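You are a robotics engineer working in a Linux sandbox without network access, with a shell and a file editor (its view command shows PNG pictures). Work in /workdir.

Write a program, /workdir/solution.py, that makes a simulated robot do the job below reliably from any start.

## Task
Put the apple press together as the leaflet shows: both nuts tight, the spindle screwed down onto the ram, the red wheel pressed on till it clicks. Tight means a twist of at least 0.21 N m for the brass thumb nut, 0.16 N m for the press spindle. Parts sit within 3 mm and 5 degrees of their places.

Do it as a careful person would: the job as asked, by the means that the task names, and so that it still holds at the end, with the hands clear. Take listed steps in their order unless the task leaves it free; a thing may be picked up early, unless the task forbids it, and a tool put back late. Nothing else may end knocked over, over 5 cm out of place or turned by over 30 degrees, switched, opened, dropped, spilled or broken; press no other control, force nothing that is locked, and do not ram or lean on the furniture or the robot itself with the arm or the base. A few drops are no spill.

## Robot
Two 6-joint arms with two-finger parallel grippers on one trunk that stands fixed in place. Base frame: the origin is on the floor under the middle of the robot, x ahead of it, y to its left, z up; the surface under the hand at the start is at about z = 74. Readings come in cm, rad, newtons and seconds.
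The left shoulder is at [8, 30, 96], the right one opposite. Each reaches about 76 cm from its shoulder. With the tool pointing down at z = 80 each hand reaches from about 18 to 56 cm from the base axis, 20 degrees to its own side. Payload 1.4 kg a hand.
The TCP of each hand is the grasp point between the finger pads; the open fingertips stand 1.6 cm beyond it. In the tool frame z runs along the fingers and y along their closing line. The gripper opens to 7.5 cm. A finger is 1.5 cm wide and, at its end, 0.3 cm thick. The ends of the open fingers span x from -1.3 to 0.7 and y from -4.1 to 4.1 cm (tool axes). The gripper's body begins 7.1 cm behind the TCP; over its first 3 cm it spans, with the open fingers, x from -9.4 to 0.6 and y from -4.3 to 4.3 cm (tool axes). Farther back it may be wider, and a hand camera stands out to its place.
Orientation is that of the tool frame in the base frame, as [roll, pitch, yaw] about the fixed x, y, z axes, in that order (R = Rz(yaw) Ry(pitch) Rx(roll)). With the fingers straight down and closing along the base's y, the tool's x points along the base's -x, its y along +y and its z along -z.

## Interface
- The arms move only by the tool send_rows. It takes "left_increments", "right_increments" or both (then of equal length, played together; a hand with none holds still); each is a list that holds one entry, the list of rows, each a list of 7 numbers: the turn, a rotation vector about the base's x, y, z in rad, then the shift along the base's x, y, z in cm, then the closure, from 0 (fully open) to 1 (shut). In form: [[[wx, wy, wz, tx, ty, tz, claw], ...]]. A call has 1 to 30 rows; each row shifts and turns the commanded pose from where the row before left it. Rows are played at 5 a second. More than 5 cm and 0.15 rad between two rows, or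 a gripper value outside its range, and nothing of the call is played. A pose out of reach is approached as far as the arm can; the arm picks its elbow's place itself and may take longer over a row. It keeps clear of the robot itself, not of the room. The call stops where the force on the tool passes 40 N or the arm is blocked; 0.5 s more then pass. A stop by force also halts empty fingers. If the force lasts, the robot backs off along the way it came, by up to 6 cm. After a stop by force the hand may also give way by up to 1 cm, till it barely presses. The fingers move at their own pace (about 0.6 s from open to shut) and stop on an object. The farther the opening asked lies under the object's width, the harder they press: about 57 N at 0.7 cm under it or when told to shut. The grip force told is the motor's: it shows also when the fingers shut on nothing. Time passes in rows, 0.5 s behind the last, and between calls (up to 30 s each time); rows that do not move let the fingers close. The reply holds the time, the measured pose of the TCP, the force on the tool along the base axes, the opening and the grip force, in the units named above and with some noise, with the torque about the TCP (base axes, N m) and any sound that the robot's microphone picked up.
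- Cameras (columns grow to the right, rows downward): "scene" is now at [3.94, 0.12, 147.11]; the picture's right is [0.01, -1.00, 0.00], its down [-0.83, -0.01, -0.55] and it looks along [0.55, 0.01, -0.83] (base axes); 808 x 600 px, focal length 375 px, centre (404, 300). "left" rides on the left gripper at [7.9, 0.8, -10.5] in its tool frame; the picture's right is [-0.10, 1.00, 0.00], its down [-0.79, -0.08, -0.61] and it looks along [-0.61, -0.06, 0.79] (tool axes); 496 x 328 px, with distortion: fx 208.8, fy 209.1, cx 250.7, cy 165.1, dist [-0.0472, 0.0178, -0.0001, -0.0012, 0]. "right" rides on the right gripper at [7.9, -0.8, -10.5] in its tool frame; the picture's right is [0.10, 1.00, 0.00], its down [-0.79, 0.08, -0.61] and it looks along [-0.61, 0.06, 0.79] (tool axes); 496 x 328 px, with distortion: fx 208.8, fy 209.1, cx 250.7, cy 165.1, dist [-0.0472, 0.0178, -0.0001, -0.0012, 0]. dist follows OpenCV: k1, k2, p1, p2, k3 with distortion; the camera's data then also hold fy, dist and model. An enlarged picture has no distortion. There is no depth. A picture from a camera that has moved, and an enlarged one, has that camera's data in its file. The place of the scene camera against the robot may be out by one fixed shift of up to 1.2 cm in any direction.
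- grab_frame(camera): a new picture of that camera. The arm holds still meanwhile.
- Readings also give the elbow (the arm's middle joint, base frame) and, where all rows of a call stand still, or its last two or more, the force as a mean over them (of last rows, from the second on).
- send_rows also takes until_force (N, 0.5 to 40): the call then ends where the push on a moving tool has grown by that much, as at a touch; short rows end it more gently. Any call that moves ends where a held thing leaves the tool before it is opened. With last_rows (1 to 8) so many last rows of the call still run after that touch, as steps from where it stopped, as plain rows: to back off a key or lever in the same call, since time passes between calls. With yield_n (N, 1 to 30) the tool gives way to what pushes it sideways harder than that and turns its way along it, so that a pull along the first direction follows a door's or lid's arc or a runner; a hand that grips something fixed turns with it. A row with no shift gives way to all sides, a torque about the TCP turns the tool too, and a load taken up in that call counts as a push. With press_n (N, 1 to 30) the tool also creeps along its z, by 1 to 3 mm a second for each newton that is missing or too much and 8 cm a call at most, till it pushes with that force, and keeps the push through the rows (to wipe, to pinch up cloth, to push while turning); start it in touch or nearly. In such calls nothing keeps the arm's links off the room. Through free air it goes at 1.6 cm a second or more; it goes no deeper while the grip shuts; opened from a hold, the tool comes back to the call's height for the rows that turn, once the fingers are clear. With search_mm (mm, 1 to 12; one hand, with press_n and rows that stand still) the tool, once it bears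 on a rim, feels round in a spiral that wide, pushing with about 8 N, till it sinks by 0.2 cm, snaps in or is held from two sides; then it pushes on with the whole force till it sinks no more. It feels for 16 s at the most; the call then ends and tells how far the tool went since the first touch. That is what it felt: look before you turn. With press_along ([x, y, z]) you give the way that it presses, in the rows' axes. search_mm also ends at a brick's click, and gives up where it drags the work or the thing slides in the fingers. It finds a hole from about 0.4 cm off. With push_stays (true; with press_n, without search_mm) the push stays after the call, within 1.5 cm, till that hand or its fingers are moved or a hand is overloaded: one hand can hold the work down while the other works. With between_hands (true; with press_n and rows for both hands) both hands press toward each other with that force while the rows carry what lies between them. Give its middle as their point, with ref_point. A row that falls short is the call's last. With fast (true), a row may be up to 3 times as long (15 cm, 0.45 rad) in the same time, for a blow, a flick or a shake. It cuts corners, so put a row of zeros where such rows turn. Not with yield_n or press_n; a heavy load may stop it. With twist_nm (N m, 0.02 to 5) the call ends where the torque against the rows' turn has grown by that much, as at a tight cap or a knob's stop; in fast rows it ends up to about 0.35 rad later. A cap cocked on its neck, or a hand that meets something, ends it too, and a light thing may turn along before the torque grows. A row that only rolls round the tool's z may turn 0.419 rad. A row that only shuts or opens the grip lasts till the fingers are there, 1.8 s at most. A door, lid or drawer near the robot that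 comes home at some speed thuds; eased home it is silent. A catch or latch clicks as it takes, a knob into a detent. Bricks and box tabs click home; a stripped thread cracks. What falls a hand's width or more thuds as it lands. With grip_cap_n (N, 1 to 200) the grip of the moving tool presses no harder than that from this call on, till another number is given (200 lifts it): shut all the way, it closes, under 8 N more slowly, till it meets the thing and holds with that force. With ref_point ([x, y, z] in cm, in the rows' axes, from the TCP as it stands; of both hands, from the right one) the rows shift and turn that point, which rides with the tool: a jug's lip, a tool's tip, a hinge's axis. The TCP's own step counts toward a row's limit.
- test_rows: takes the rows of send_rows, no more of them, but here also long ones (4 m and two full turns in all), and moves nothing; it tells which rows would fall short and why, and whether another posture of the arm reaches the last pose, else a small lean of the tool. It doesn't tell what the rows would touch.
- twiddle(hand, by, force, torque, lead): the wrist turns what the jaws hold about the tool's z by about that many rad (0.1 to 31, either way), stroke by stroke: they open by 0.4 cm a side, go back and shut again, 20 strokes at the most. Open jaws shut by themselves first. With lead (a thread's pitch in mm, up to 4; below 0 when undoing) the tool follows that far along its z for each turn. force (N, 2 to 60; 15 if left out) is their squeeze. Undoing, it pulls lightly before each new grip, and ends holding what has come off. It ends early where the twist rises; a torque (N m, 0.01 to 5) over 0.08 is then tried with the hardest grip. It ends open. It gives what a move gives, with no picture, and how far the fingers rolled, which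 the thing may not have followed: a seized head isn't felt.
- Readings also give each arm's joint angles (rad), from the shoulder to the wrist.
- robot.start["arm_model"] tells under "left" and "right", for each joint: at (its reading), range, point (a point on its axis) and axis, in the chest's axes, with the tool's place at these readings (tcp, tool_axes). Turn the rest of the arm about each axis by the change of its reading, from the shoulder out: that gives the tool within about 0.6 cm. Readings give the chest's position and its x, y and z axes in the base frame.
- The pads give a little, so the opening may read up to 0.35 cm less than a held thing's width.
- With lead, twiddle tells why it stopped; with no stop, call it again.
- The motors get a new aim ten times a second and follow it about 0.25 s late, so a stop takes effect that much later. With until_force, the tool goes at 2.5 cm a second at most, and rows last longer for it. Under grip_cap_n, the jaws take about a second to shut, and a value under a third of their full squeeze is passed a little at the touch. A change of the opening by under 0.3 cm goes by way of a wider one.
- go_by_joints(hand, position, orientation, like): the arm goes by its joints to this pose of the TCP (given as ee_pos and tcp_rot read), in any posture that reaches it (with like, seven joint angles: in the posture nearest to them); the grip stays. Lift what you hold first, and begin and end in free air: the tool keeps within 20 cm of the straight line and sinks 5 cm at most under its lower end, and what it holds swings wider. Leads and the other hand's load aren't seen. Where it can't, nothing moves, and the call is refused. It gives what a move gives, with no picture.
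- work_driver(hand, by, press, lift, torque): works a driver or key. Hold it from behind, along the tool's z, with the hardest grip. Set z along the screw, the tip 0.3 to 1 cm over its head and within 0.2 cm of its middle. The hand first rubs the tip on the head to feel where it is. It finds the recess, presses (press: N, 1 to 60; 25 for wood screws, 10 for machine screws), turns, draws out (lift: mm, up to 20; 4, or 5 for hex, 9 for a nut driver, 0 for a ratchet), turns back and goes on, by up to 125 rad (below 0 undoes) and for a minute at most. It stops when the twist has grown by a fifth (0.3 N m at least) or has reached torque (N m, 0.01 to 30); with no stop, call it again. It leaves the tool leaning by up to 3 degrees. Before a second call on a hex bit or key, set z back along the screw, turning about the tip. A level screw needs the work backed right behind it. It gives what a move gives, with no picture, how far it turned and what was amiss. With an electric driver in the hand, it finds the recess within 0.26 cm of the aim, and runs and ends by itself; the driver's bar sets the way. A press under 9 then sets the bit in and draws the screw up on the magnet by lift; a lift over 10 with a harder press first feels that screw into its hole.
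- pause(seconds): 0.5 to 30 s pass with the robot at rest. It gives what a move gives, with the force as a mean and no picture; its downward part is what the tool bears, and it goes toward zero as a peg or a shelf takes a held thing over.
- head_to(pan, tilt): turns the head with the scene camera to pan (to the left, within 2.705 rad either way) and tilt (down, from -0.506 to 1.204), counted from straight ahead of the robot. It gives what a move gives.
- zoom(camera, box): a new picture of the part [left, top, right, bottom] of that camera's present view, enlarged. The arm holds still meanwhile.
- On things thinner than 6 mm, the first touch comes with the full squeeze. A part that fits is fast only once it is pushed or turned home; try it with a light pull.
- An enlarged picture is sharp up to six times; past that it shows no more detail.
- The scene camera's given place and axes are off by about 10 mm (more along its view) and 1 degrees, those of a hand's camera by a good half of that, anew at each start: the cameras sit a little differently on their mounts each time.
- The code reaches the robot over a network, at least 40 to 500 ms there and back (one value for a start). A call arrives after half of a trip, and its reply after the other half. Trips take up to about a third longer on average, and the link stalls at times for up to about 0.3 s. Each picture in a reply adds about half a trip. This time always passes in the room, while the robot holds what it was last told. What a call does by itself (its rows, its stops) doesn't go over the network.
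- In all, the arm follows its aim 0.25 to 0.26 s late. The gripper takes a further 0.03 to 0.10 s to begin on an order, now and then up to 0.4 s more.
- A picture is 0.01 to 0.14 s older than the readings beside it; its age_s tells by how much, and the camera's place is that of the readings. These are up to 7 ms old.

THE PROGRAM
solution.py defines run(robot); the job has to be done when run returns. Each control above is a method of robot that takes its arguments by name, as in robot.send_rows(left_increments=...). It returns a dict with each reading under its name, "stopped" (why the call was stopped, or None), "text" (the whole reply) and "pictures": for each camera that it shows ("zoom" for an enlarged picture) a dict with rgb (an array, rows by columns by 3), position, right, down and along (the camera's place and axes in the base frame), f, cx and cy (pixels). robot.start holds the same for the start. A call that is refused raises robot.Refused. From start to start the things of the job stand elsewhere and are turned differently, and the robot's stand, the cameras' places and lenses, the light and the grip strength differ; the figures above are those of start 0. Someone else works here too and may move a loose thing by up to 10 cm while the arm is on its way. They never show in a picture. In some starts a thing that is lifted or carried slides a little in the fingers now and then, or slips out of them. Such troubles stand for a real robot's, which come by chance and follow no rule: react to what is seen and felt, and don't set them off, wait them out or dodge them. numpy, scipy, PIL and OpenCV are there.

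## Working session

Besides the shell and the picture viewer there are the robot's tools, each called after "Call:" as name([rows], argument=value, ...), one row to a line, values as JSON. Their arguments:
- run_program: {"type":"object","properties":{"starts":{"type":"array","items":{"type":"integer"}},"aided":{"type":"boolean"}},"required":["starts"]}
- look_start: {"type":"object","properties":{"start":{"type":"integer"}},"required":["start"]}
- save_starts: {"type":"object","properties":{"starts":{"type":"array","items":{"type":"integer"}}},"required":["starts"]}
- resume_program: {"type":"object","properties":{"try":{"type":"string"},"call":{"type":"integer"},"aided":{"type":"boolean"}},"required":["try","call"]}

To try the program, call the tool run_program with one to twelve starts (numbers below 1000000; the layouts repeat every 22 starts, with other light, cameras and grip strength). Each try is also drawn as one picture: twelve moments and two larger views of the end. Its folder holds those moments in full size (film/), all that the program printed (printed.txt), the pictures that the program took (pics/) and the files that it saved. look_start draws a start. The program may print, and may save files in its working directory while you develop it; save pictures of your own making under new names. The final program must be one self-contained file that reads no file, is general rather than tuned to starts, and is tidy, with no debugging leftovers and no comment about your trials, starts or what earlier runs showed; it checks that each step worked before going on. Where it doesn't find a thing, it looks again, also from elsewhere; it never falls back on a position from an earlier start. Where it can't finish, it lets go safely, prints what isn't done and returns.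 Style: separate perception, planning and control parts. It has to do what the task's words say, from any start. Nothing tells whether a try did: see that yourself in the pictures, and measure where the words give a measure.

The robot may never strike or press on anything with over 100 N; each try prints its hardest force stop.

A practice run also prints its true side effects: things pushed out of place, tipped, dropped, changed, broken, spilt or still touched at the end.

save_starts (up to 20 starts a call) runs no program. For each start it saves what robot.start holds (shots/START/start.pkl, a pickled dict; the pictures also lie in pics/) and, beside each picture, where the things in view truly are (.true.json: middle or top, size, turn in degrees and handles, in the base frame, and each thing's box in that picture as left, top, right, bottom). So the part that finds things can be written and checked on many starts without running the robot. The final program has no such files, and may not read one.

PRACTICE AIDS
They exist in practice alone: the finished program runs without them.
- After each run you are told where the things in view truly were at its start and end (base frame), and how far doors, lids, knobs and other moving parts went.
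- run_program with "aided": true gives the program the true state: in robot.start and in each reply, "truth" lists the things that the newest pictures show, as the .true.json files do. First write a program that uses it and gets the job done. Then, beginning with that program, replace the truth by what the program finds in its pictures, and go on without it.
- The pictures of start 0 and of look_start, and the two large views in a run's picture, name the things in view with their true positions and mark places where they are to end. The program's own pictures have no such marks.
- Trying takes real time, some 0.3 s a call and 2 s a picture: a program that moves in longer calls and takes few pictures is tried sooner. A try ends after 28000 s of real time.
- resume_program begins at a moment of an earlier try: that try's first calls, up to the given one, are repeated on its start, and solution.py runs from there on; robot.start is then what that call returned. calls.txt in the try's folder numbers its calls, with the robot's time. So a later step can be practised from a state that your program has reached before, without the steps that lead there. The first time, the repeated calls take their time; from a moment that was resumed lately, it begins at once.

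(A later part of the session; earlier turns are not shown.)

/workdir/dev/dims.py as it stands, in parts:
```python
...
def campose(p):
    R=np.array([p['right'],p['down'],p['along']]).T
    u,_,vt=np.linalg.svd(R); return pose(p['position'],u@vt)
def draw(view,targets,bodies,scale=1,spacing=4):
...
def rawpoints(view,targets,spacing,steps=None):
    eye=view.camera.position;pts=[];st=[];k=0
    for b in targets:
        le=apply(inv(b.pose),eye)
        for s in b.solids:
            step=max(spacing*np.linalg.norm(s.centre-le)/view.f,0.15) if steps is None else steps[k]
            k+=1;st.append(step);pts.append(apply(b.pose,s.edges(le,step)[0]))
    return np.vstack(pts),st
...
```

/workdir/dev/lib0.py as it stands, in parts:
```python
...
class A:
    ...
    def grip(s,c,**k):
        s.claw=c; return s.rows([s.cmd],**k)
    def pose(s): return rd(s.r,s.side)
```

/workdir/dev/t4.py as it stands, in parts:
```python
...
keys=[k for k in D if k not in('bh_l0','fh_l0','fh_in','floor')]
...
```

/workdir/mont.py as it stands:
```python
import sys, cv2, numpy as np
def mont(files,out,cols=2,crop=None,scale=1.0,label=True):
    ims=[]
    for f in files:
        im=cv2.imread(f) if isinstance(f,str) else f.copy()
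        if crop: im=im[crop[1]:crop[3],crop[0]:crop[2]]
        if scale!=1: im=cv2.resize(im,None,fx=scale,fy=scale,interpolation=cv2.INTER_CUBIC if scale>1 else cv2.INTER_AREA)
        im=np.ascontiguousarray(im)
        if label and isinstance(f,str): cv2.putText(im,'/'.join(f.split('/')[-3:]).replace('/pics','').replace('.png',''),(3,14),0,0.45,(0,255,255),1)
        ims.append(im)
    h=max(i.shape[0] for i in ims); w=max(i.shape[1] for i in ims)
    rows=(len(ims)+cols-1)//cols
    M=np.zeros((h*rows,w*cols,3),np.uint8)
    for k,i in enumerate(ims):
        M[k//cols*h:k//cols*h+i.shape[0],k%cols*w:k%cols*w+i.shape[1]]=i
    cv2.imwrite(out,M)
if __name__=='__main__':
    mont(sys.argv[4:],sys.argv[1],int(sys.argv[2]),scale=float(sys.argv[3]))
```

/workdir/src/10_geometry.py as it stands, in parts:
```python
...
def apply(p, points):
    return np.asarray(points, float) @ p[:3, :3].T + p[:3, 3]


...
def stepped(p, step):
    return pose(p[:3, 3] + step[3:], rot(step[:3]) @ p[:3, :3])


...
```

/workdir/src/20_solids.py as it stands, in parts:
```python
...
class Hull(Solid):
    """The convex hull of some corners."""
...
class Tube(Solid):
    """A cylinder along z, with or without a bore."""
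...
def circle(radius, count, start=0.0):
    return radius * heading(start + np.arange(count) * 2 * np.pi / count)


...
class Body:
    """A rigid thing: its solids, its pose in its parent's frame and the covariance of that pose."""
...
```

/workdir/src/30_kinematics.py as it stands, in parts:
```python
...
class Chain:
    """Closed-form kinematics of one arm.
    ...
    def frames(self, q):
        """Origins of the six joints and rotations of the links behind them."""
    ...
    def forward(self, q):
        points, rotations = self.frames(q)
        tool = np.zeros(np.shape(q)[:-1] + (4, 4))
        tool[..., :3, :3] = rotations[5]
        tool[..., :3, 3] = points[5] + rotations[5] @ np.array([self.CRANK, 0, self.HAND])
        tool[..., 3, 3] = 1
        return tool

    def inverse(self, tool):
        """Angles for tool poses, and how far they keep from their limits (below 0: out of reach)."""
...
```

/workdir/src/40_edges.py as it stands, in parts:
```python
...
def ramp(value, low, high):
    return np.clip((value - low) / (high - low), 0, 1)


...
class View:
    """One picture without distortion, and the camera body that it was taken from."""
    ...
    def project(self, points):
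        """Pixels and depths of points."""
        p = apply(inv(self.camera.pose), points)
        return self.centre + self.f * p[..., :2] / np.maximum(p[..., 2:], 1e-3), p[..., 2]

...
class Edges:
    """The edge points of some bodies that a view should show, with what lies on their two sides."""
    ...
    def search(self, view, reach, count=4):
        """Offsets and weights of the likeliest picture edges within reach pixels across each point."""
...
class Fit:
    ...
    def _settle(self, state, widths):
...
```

View /workdir/v/a.png

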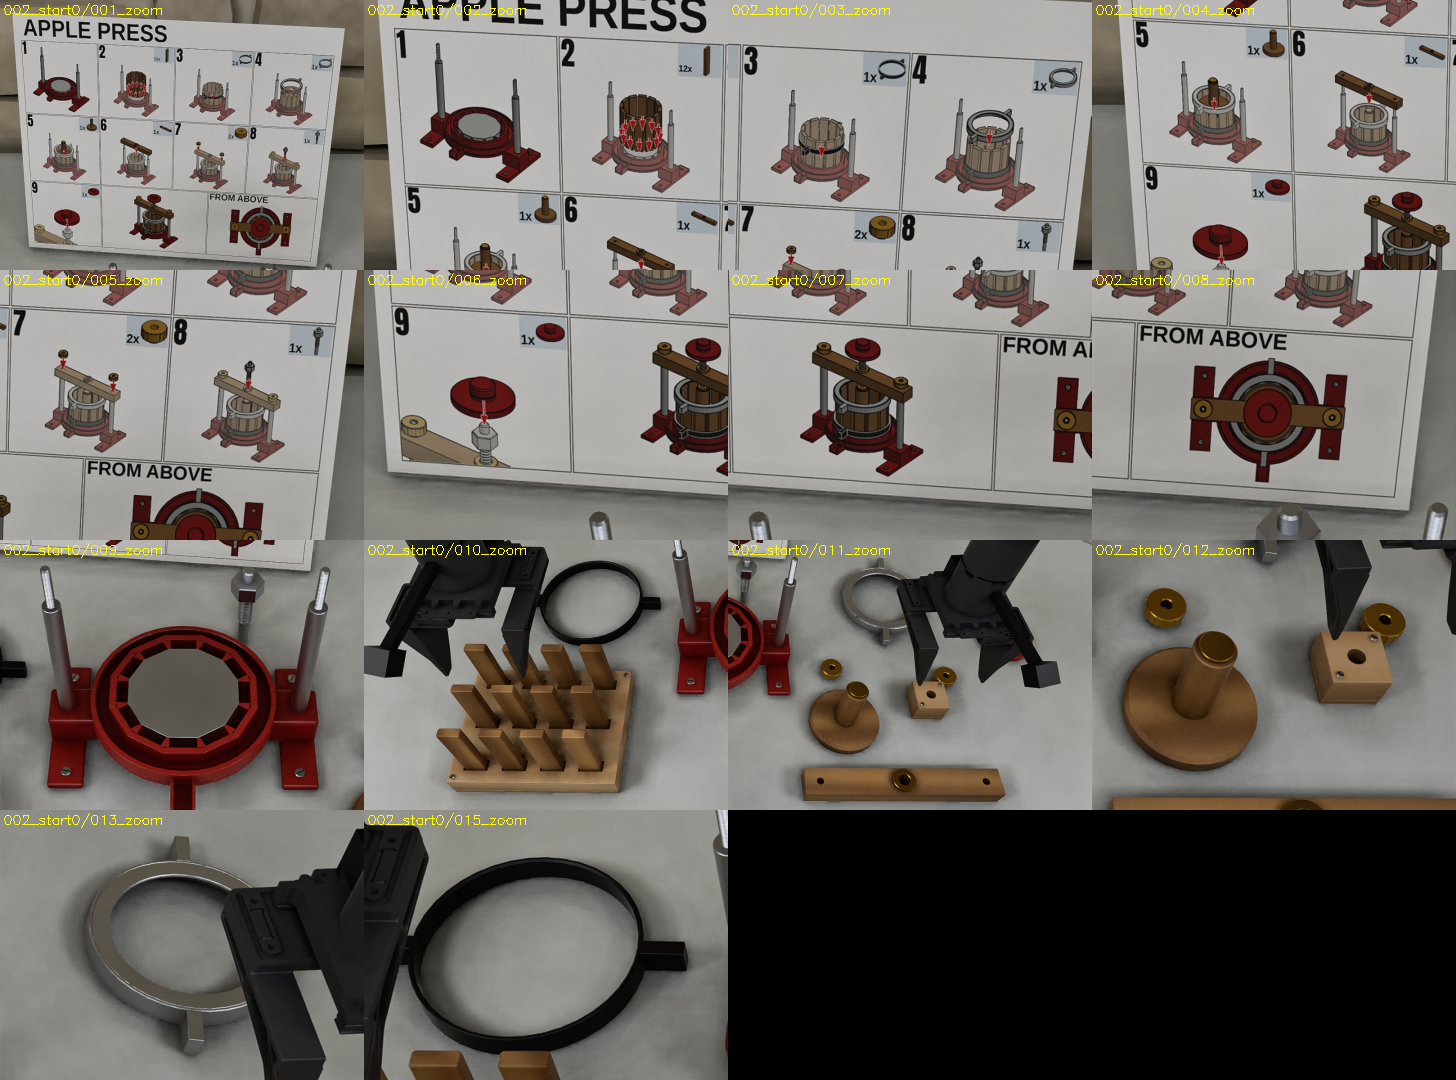

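```bash
cd /workdir && cat > dev/t8.py <<'E'
exec(open('/workdir/dev/dims.py').read())
Q=pickle.load(open('/workdir/dev/photos1.pkl','rb'))
g=lambda i:(255*(i[...,::-1]/255)**.55).astype('uint8')
mont([g(Q[i]['rgb']) for i in (0,1,4,5,50,55)],'/workdir/v/a.png',2,scale=1.5)
mont([g(p['rgb']) for p in Q if p['tag']=='ext'],'/workdir/v/b.png',5,scale=.45)
E
python3 dev/t8.py
```

```text
(no output)
```

View /workdir/v/a.png

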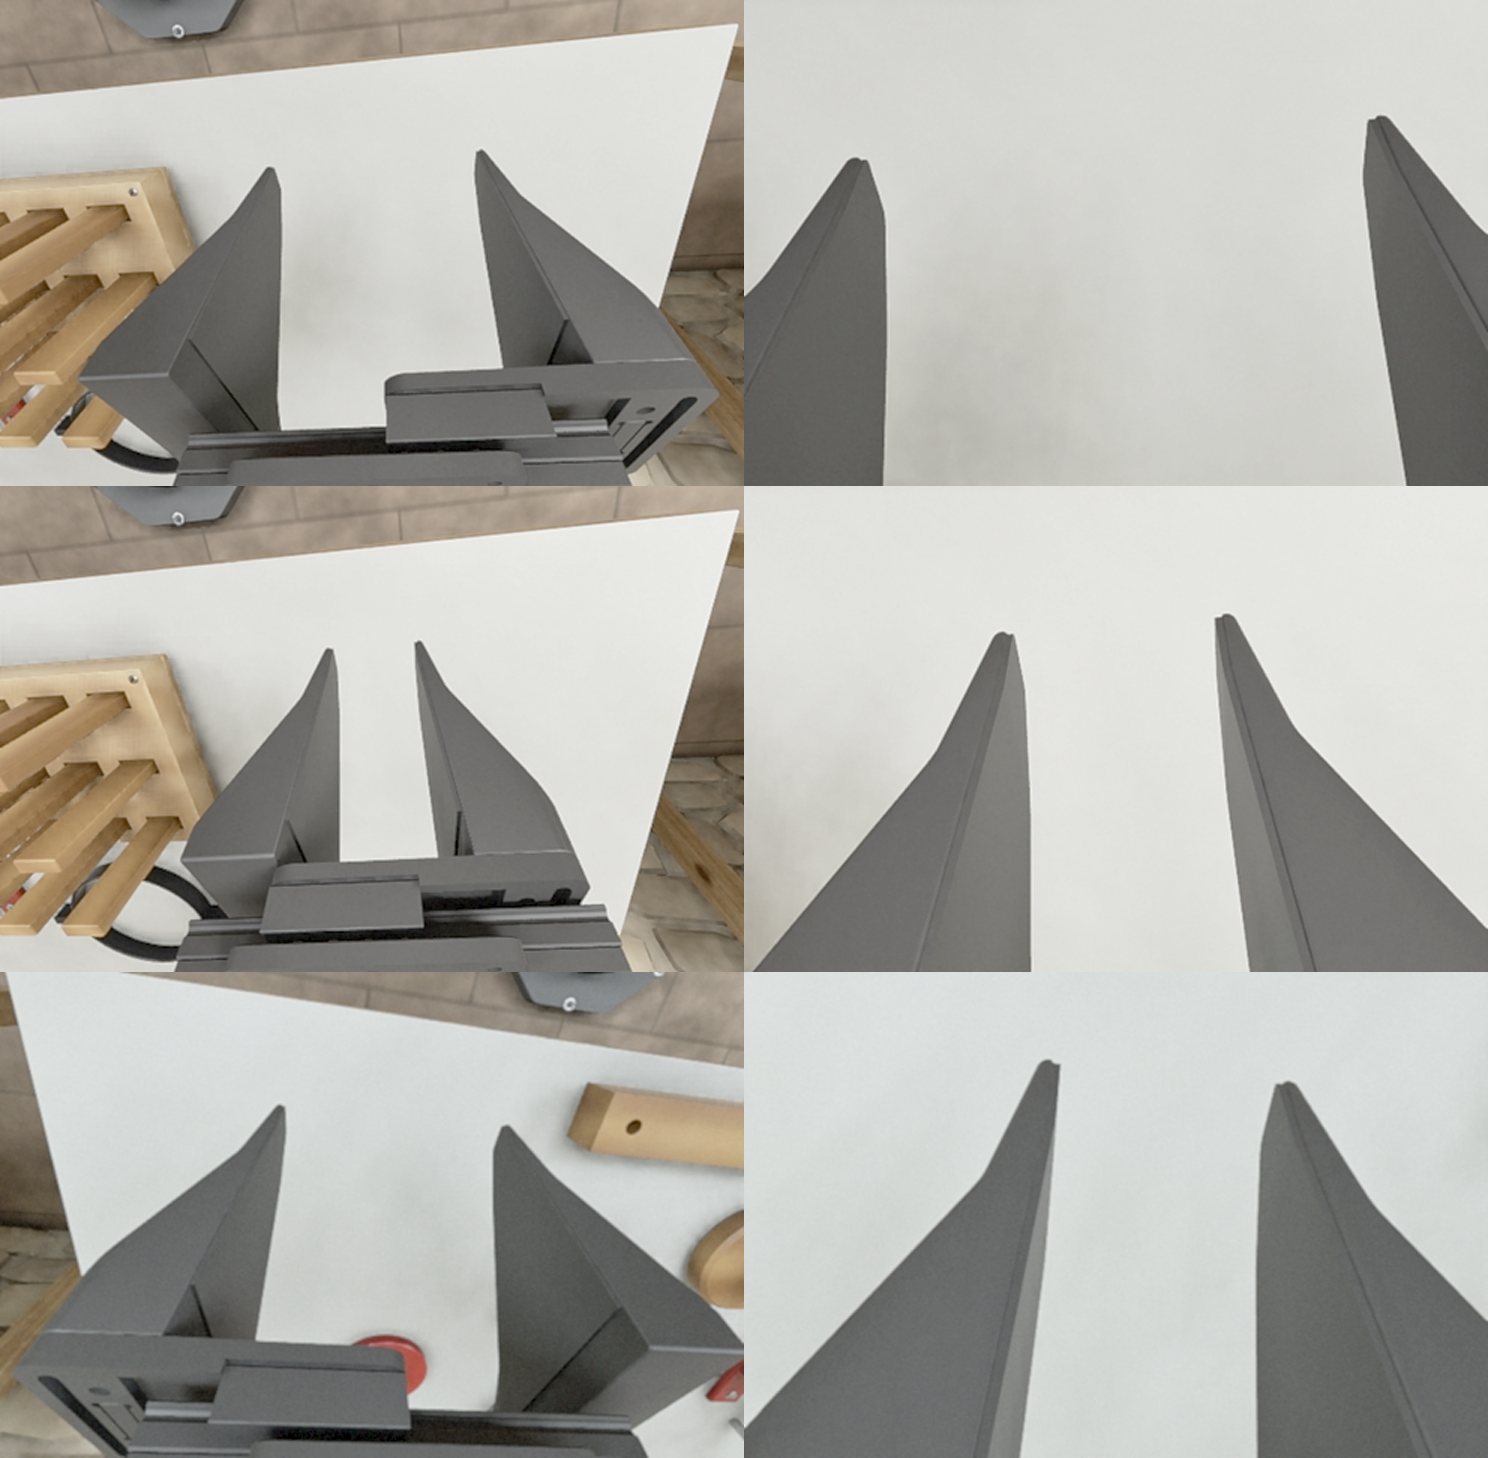

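View /workdir/v/b.png

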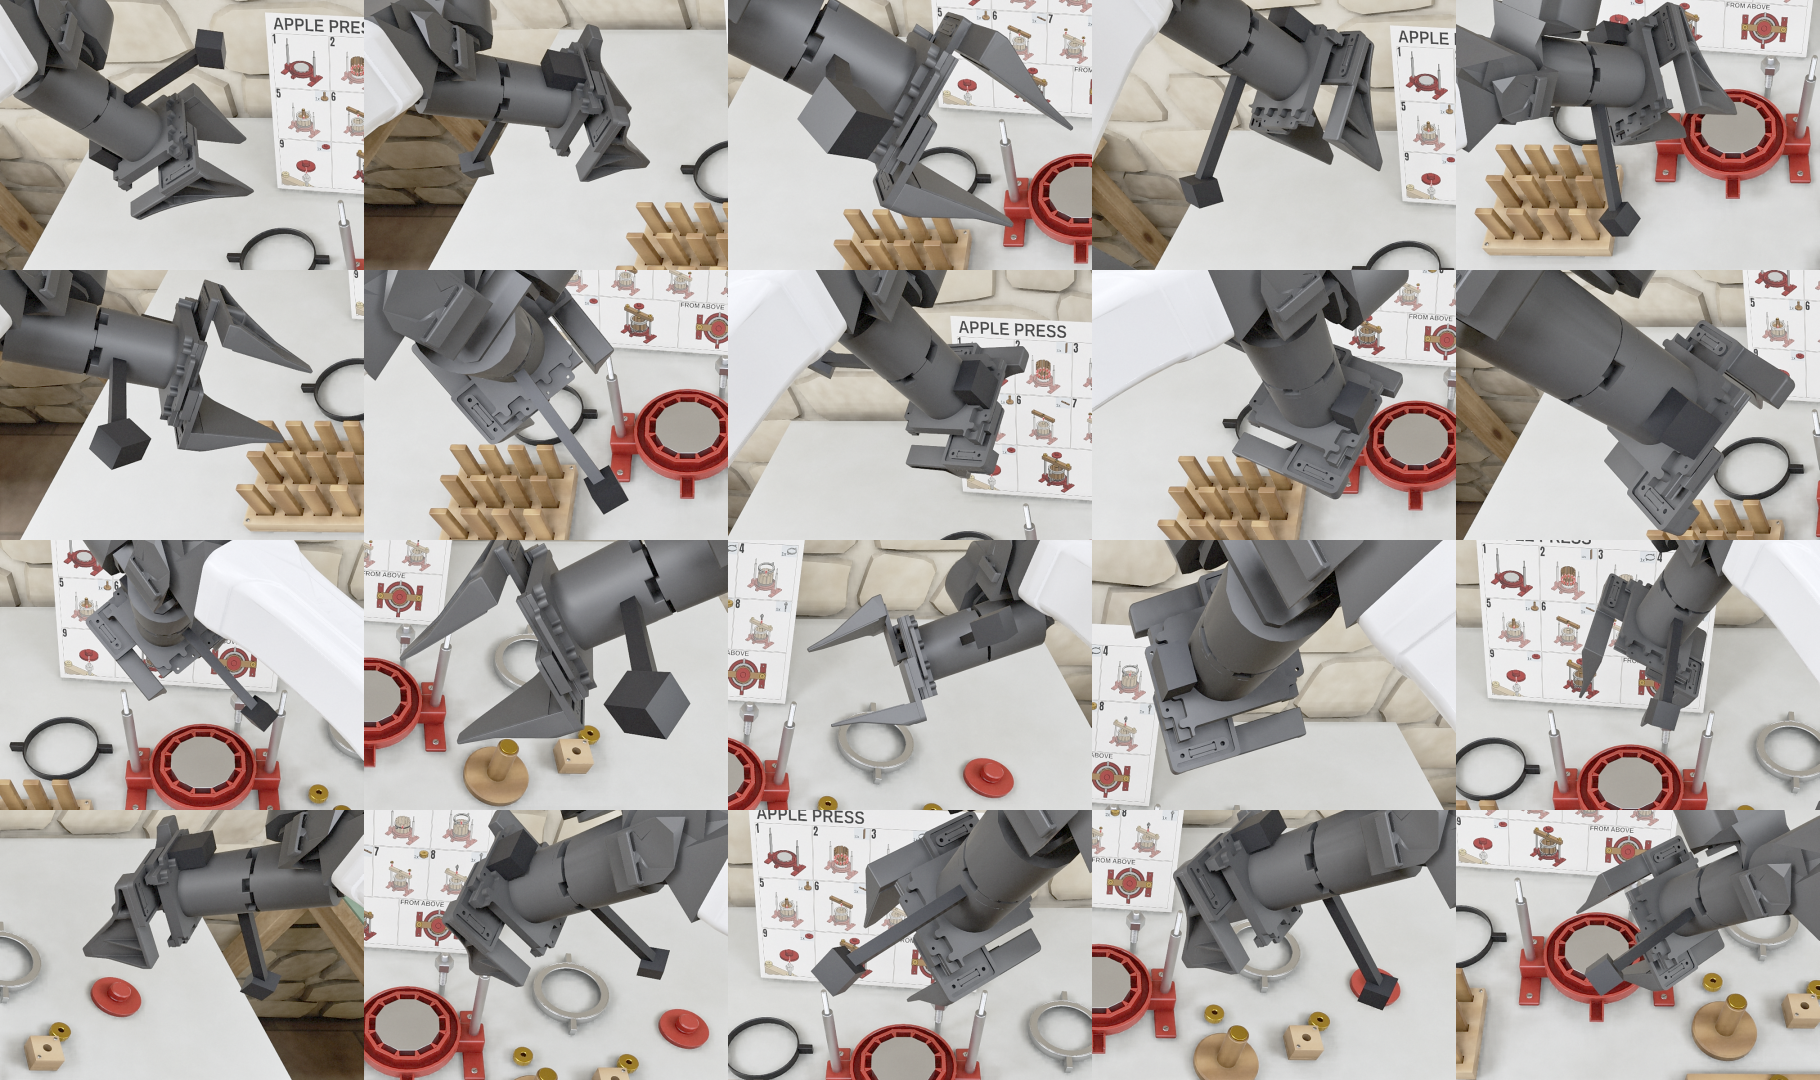

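```bash
cd /workdir && cat > dev/t9.py <<'E'
exec(open('/workdir/dev/dims.py').read())
Q=pickle.load(open('/workdir/dev/photos1.pkl','rb'))
G=dict(xf0=.7,xo0=.68,xb0=-.45,t0=.2,z0=1.5, xf1=.85,xo1=.8,xb1=-2.5,t1=.65,z1=-1.3, xf2=.9,xo2=.4,xb2=-7.,t2=2.4,z2=-4.85, xf3=.9,xo3=.7,xb3=-8.5,t3=2.35,z3=-6.25,gap=0.)
def finger(g,s):
    sec=[[(g['xf%d'%k],s*g['gap'],g['z%d'%k]),(g['xo%d'%k],s*g['t%d'%k],g['z%d'%k]),(g['xb%d'%k],s*g['gap'],g['z%d'%k]),(g['xb%d'%k]+.1+.1*k,s*g['t%d'%k]*.9,g['z%d'%k])] for k in range(4)]
    return [Hull(ROBOT,a+b) for a,b in zip(sec,sec[1:])]
def silhouette_pts(g,s):
    outer=[(g['xo%d'%k],s*g['t%d'%k],g['z%d'%k]) for k in range(4)]
    back=[(g['xb%d'%k],s*g['gap'],g['z%d'%k]) for k in range(4)]
    front=[(g['xf%d'%k],s*g['gap'],g['z%d'%k]) for k in range(4)]
    return outer,back,front
def show(i,M,g,sc=2):
    p=Q[i];cam=Body('c',[],stepped(inv(p['T'])@campose(p),np.zeros(6)));cam.local=M@cam.local
    v=View(p,cam);im=cv2.resize((255*(p['rgb'][...,::-1]/255)**.55).astype('uint8'),None,fx=sc,fy=sc,interpolation=cv2.INTER_CUBIC)
    for s in(-1,1):
        for L,c in zip(silhouette_pts(g,s),((0,0,255),(0,255,0),(255,128,0))):
            q=(v.project(np.array(L)+s*Y*p['w']/2)[0]+.5)*sc-.5
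            cv2.polylines(im,[np.round(q*16).astype('int32')],False,c,1,cv2.LINE_AA,4)
    return im
if __name__=='__main__':
    ML=pose((-.08,.04,.76));MR=pose((-1.07,-.5,1.1))
    mont([show(i,ML,G,1.5) for i in (0,1,4,5)]+[show(i,MR,G,1.5) for i in (50,55)],'/workdir/v/a.png',2)
E
python3 dev/t9.py
```

```text
(no output)
```

View /workdir/v/a.png

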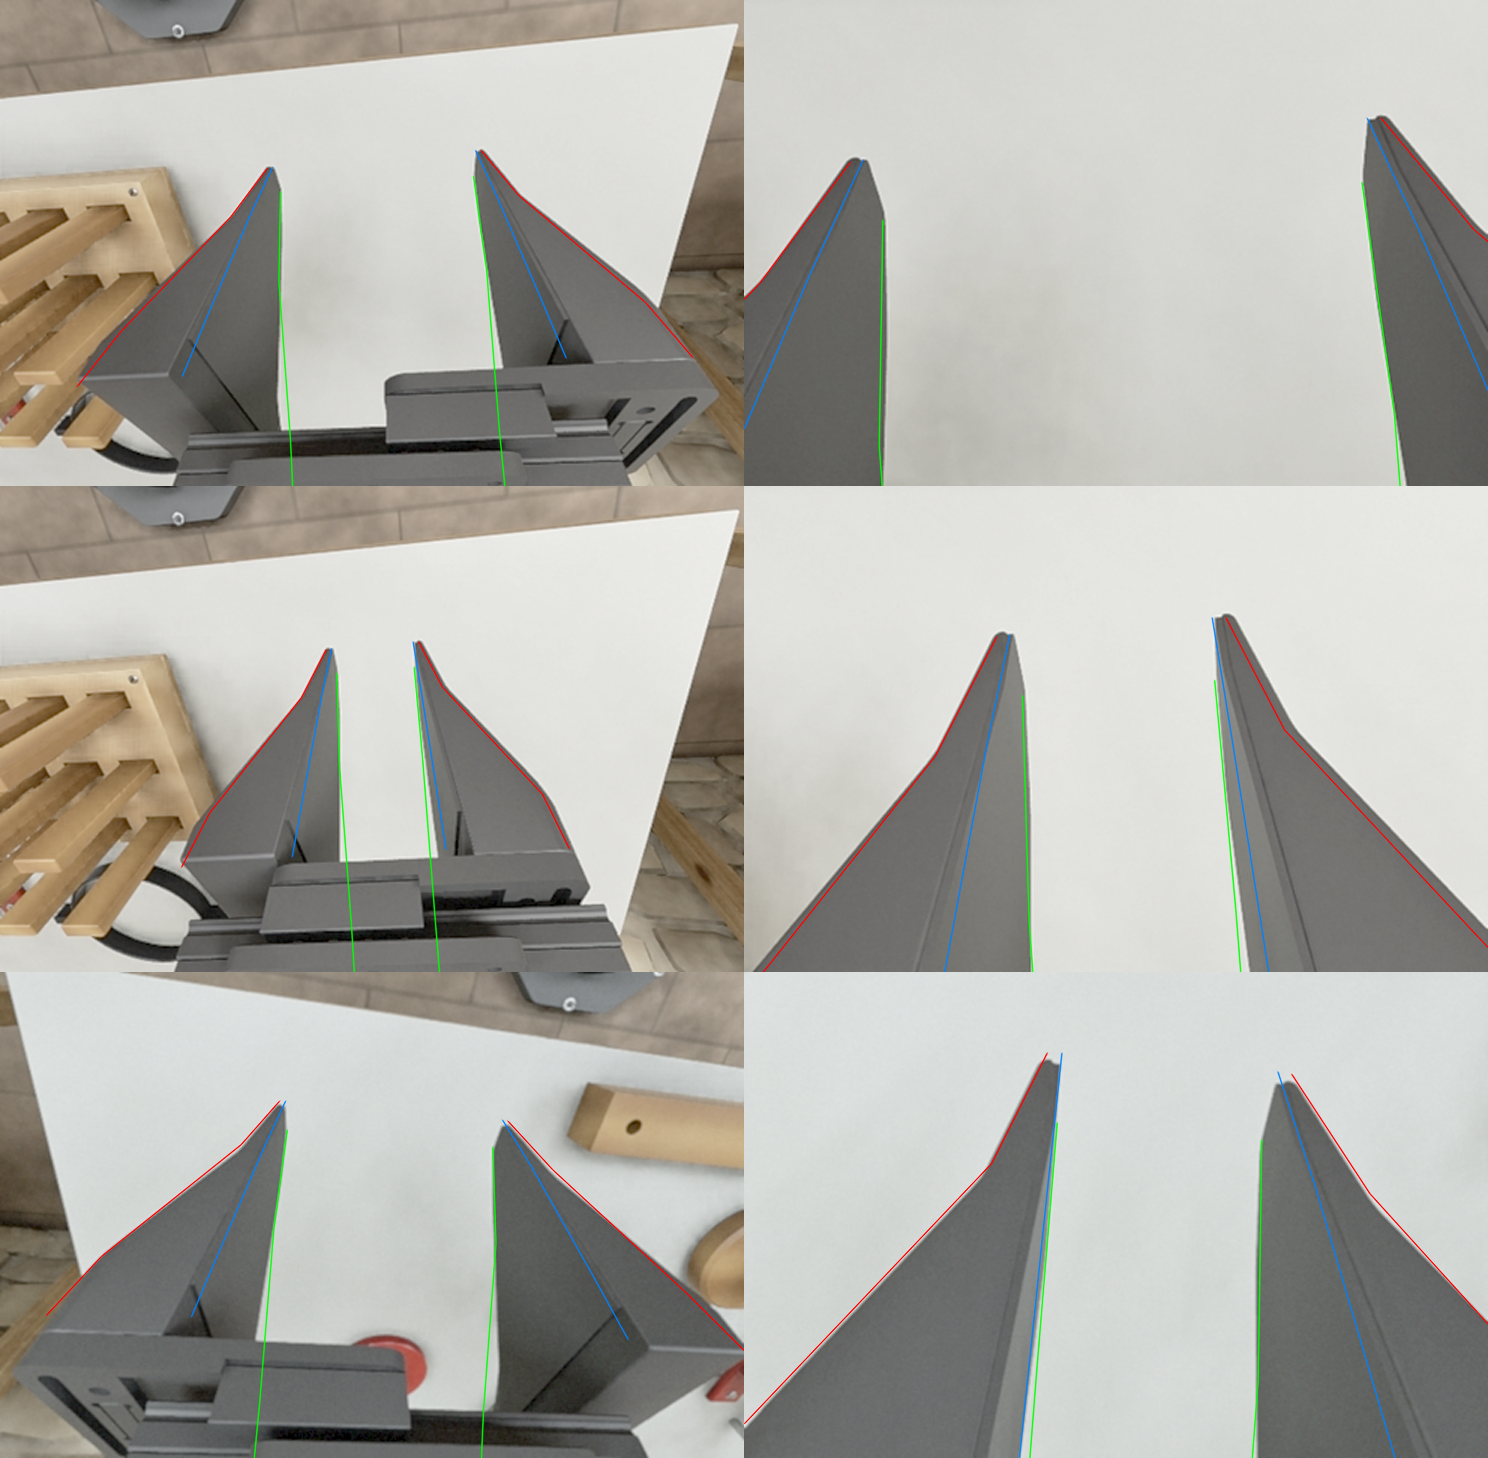

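```bash
cd /workdir && cat > dev/t10.py <<'E'
exec(open('/workdir/dev/dims.py').read())
Q=pickle.load(open('/workdir/dev/photos1.pkl','rb'))
C1=pickle.load(open('/workdir/dev/cam1.pkl','rb'))
G=dict(xf0=.7,xo0=.68,xb0=-.45,t0=.23,z0=1.5, xf1=.85,xo1=.8,xb1=-2.5,t1=.7,z1=-1.3, xf2=.9,xo2=.4,xb2=-6.5,t2=2.45,z2=-4.85, xf3=.9,xo3=.7,xb3=-8.5,t3=2.4,z3=-6.25,
  g0=0.,g1=0.,g2=0.05,g3=.25,xc2=-5.,xc3=-8.,xc1=-2.2,cz=-7.5,cy=3.4,cx=-2.,cz0=-6.25,px0=-9.4,px1=.6,py=4.3,pz0=-9.6,pz1=-7.6,mr=2.9,cam=1.3,camx=8.6,camz=-11.4,bx0=-9.8,bx1=-7.,by=1.5,bz0=-12.5,bz1=-9.6)
for s,v in (('L',(-.08,.04,.76)),('R',(-1.07,-.5,1.1))):
    for k in range(3): G[s+'r%d'%k]=0.;G[s+'t%d'%k]=v[k]
def mount(g,S,cam): return stepped(cam,np.array([g[S+'r%d'%k] for k in range(3)]+[g[S+'t%d'%k] for k in range(3)]))
def finger(g,s,w):
    at=pose((0,s*w/2,0))
    sec=[[(g['xf%d'%k],s*g['g%d'%k],g['z%d'%k]),(g['xo%d'%k],s*g['t%d'%k],g['z%d'%k]),(g['xb%d'%k],s*g['g%d'%k],g['z%d'%k]),(g.get('xc%d'%k,g['xb%d'%k]+.03),s*g['t%d'%k]*.97,g['z%d'%k])] for k in range(4)]
    return [Hull(ROBOT,a+b,at) for a,b in zip(sec,sec[1:])]
def gripper(g,w,side):
    S=finger(g,1,w)+finger(g,-1,w)
    for s in(-1,1):
        at=pose((0,s*w/2,0))
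        S.append(box(ROBOT,(g['xb3'],g['xf3']),(s*g['g3'],s*g['t3']),(g['cz'],g['z3']),at))
        sg=s*(1 if side=='left' else -1)
        S.append(box(ROBOT,(g['cx'],g['xf3']) if sg>0 else (-8.8-g['xf3'],-8.8-g['cx']),(-s*g['cy'],s*g['g3']),(g['cz'],g['z3']),at))
    S+=[box(ROBOT,(g['px0'],g['px1']),(-g['py'],g['py']),(g['pz0'],g['pz1'])),Tube(ROBOT,g['mr'],-18,g['pz0'],at=pose((-4.4,0,0))),
        box(ROBOT,(g['bx0'],g['bx1']),(-g['by'],g['by']),(g['bz0'],g['bz1']))]
    return S
nom={'left':inv(Q[0]['T'])@campose(Q[0]),'right':inv(Q[50]['T'])@campose(Q[50])}
def camcube(g,side): return [box(ROBOT,(-g['cam'],g['cam']),(-g['cam'],g['cam']),(-2*g['cam']-g['camx']+8.6,-g['camx']+8.6),mount(g,side[0].upper(),nom[side]))]
print(type(C1),C1.keys() if isinstance(C1,dict) else [type(c) for c in C1])
E
python3 dev/t10.py; cat dev/t5.py; tail -5 dev/t4.py
```

```text
<class 'tuple'> [<class 'numpy.ndarray'>, <class 'dict'>, <class 'list'>, <class 'list'>]
exec(open('/workdir/dev/dims.py').read())
cl,D,_,locs=pickle.load(open('/workdir/dev/cam1.pkl','rb'))
S=[stave()]*12+[bhoop(D),fhoop(D),ram(D),beam(D),rack(D),press(D),nut(D),nut(D),wheel(D),block(D),spindle(D)]
T=[Body('b',s,l) for s,l in zip(S,locs)];B=T+[table]
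Q=pickle.load(open('/workdir/dev/photos1.pkl','rb'))
for i,p in enumerate(Q):
    if p['tag']!='cal': continue
    c=Body('c',[],campose(p),cov=spread(3.5,1.3));v=View(p,c)
    f=Fit([v],T,B,[c]);p['true']=c.local;p['seen']=sum(f.seen.values());p['sup']=f.support[T[17]]
    p['Ttrue']=c.local@inv(campose(p))@p['T']
    s=step_between(p['T'],p['Ttrue'])
    if i%4==0: print(i,p['side'],p['seen'],'%.2f'%p['sup'],s[:3]/DEG,s[3:],np.sqrt(np.diag(f.covariance(c)))[3:])
pickle.dump(Q,open('/workdir/dev/photos1.pkl','wb'))
mont([Q[i]['rgb'][...,::-1] for i in (0,1,4,5,8,9)],'/workdir/v/a.png',2,scale=1.6)
dimfit(mk,D,keys,[V[i] for i in V if i],T,B,[cam,bh,fh,rm,bm,pr,n1,n2,wh,bl,sp]+cams,reaches=(8,6,4,3),sig=.25)
for b in (pr,n1,n2,wh,bl,sp): print(b.name,b.position,yaw_of(b.pose)/DEG)
print(step_between(campose(P[1]),cam.local))
pickle.dump((cam.local,D,[c.local for c in cams],[b.local for b in T]),open('/workdir/dev/cam1.pkl','wb'))
mont([draw(V[i],T,B,1 if i<9 else 1.63) for i in (1,27,45,7,57,38)],'/workdir/v/a.png',2)
```

```bash
cd /workdir && sed -i '$d' dev/t10.py && cat >> dev/t10.py <<'E'
def scene(i,g):
    p=Q[i];side=p['side'];M=mount(g,side[0].upper(),nom[side])
    if p['tag']=='ext':
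        tl=Q[i-1]['true']@inv(M)
        b=Body('g',gripper(g,p['w'],side)+camcube(g,side));cam=Body('c',[],inv(tl)@C1[0]@inv(campose(P[1]))@campose(p))
    else:
        b=Body('g',gripper(g,p['w'],side));cam=Body('c',[],M@inv(nom[side])@inv(p['T'])@campose(p))
    return View(p,cam),b
ids=[0,1,2,3,4,5,6,7,50,51,52,53,54,55,56,57]+[i for i,p in enumerate(Q) if p['tag']=='ext' and Q[i-1]['sup']>.7 and Q[i-1]['seen']>200]
print(ids)
import copy
_mo=material_odds
def material_odds(rgb):
    o=_mo(rgb);v=rgb.max(-1);o[ROBOT]=ramp(v,.55,.35)*(rgb.max(-1)-rgb.min(-1)<.08);return o
keys=[k for k in G if k not in('xf0','z0','cz0','camz')]
G0=dict(G);sig=np.array([.008 if k[1]=='r' and k[0] in 'LR' else .15 if k[0] in 'LR' else .1 if k in('g0','g1','g2') else .5 for k in keys])
state=np.zeros(len(keys));dummy=Fit.__new__(Fit)
for reach in (14,8,5,4,3):
    J=[];O=[];W=[];N=[]
    for i in ids:
        v,b=scene(i,G);e=Edges(v,[b],[b],5.003);base,st=rawpoints(v,[b],5.003);j=np.zeros((len(e.points),len(keys)))
        for k,key in enumerate(keys):
            if key[0] in 'LR' and key[0]!=Q[i]['side'][0].upper(): continue
            g=dict(G);g[key]+=1e-6;v2,b2=scene(i,g);p=rawpoints(v2,[b2],5.003,st)[0]
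            if len(p)==len(base): j[:,k]=np.clip(np.sum((v2.project(p[e.index])[0]-e.pixels)*e.normals,1)/1e-6,-3000,3000)
        j=j*sig;o,w=e.search(v,reach,3);ext=Q[i]['tag']=='ext'
        w=w*((e.materials[:,0]!=e.materials[:,1])+.3)[:,None]
        J.append(j);O.append(o+(j@state)[:,None]);W.append(w);N.append(np.full(len(j),2.5 if ext else .6))
    dummy.jacobian,dummy.offsets,dummy.weights,dummy.noise=np.vstack(J),np.vstack(O),np.vstack(W),np.concatenate(N)
    state=dummy._settle(state,list(np.geomspace(max(reach/2.5,1),1,10))+[1]*4)
    for k,key in enumerate(keys): G[key]=G0[key]+state[k]*sig[k]
sd=np.sqrt(np.diag(np.linalg.inv(dummy.information)))*sig
print(', '.join('%s=%.3f(%.0f)'%(k,G[k],1000*s) for k,s in zip(keys,sd)))
pickle.dump(G,open('/workdir/dev/grip.pkl','wb'))
out=[]
for i in (0,5,50,53,*ids[16::3][:5]):
    v,b=scene(i,G);im=draw(v,[b],[b],1.25 if Q[i]['tag']!='ext' else .77);out.append((255*(im/255)**.6).astype('uint8'))
mont(out,'/workdir/v/a.png',3)
E
time python3 dev/t10.py
```

```text
[0, 1, 2, 3, 4, 5, 6, 7, 50, 51, 52, 53, 54, 55, 56, 57, 13, 17, 21, 25, 29, 33, 37, 41, 45, 49, 63, 75, 79, 83, 87, 91, 95, 99]
xo0=0.740(13), xb0=-0.494(20), t0=0.288(6), xf1=0.910(12), xo1=0.650(13), xb1=-2.674(20), t1=0.750(8), z1=-1.000(16), xf2=0.894(15), xo2=0.691(13), xb2=-6.867(63), t2=2.547(9), z2=-5.469(25), xf3=0.619(10), xo3=0.752(20), xb3=-8.651(24), t3=2.351(7), z3=-6.319(11), g0=-0.009(3), g1=0.057(2), g2=0.380(5), g3=0.514(9), xc2=-6.818(73), xc3=-8.764(76), xc1=-2.722(49), cz=-7.502(11), cy=3.476(7), cx=-1.755(151), px0=-9.264(19), px1=0.318(17), py=4.162(8), pz0=-8.969(17), pz1=-7.329(12), mr=2.835(6), cam=1.271(9), camx=8.591(26), bx0=-9.442(27), bx1=-6.957(36), by=1.446(20), bz0=-12.004(37), bz1=-8.255(136), Lr0=-0.001(0), Lt0=-0.089(6),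 Lr1=0.006(1), Lt1=-0.030(7), Lr2=-0.004(1), Lt2=0.652(15), Rr0=-0.008(0), Rt0=-1.065(6), Rr1=0.012(1), Rt1=-0.629(7), Rr2=-0.006(1), Rt2=1.131(14)
real	1m4.873s
user	1m5.150s
sys	0m0.642s
```

View /workdir/v/a.png

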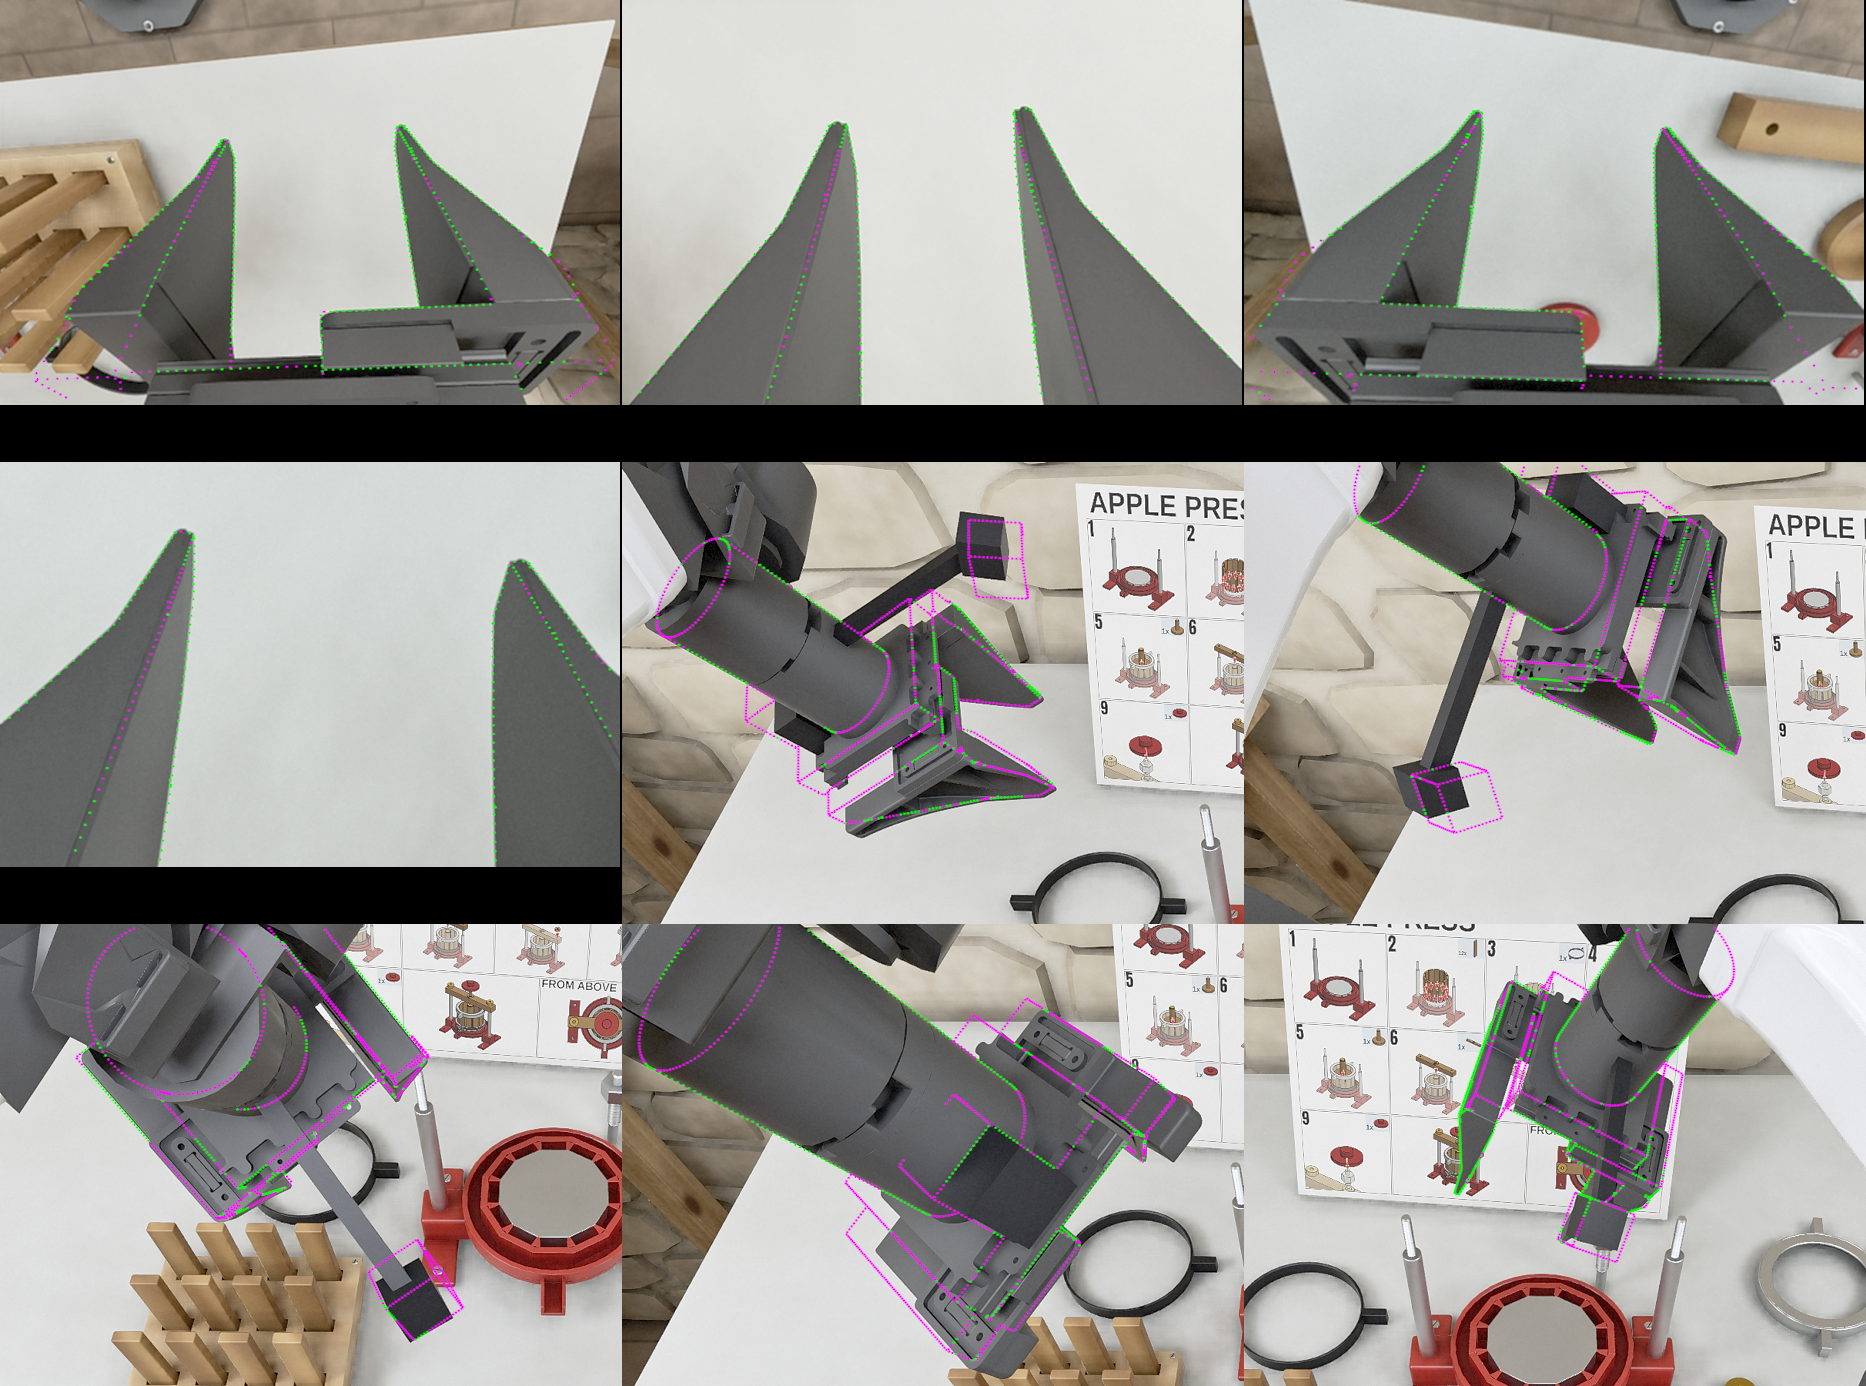

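```bash
cd /workdir && cat > dev/t11.py <<'E'
src=open('/workdir/dev/t10.py').read().split("ids=[")[0];exec(src)
G=pickle.load(open('/workdir/dev/grip.pkl','rb'))
s0=pickle.load(open('/workdir/shots/0/start.pkl','rb'))
def circ(im,v,c,r,col,sc):
    p,d=v.project(c)
    if d>2: cv2.circle(im,tuple(int(x*sc) for x in p),int(r*v.f/d*sc),col,1,cv2.LINE_AA)
out=[]
for i in (13,17,25,29,33,63,75,91,99):
    p=Q[i];side=p['side'];v,b=scene(i,G);sc=.77
    cube=Body('c',[box(ROBOT,(-1.25,1.25),(-1.25,1.25),(-3.0,-.5),nom[side])])
    im=draw(v,[cube],[cube],sc);im=(255*(im/255)**.6).astype('uint8')
    ch=Chain(s0['arm_model'][side],np.array([0,0,96.]));tl=Q[i-1]['true']@inv(mount(G,side[0].upper(),nom[side]));q=ch.inverse(p['T'])[0];pts,r=ch.frames(q);E=inv(ch.forward(q))
    for c,rad in [(pts[5],3.3),(pts[3],3.5),(pts[5]-r[3][:,0]*4,3.3),(pts[3]-r[3][:,0]*4,3.3)]: circ(im,v,apply(E,c),rad,(0,0,255),sc)
    a,bb=np.array([-4.4,0,-13.5]),apply(nom[side],(0,0,-1.75))
    for t in np.linspace(.2,1,8): circ(im,v,a+t*(bb-a),.7,(0,255,255),sc)
    out.append(im)
mont(out,'/workdir/v/a.png',3)
print(nom)
E
python3 dev/t11.py
```

```text
{'left': array([[ -0.099,  -0.787,  -0.61 ,   7.957],
       [  0.995,  -0.077,  -0.062,   0.799],
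       [  0.001,  -0.613,   0.79 , -10.458],
       [  0.   ,   0.   ,   0.   ,   1.   ]]), 'right': array([[  0.098,  -0.787,  -0.609,   7.862],
       [  0.995,   0.079,   0.059,  -0.802],
       [  0.001,  -0.612,   0.791, -10.487],
       [  0.   ,   0.   ,   0.   ,   1.   ]])}
```

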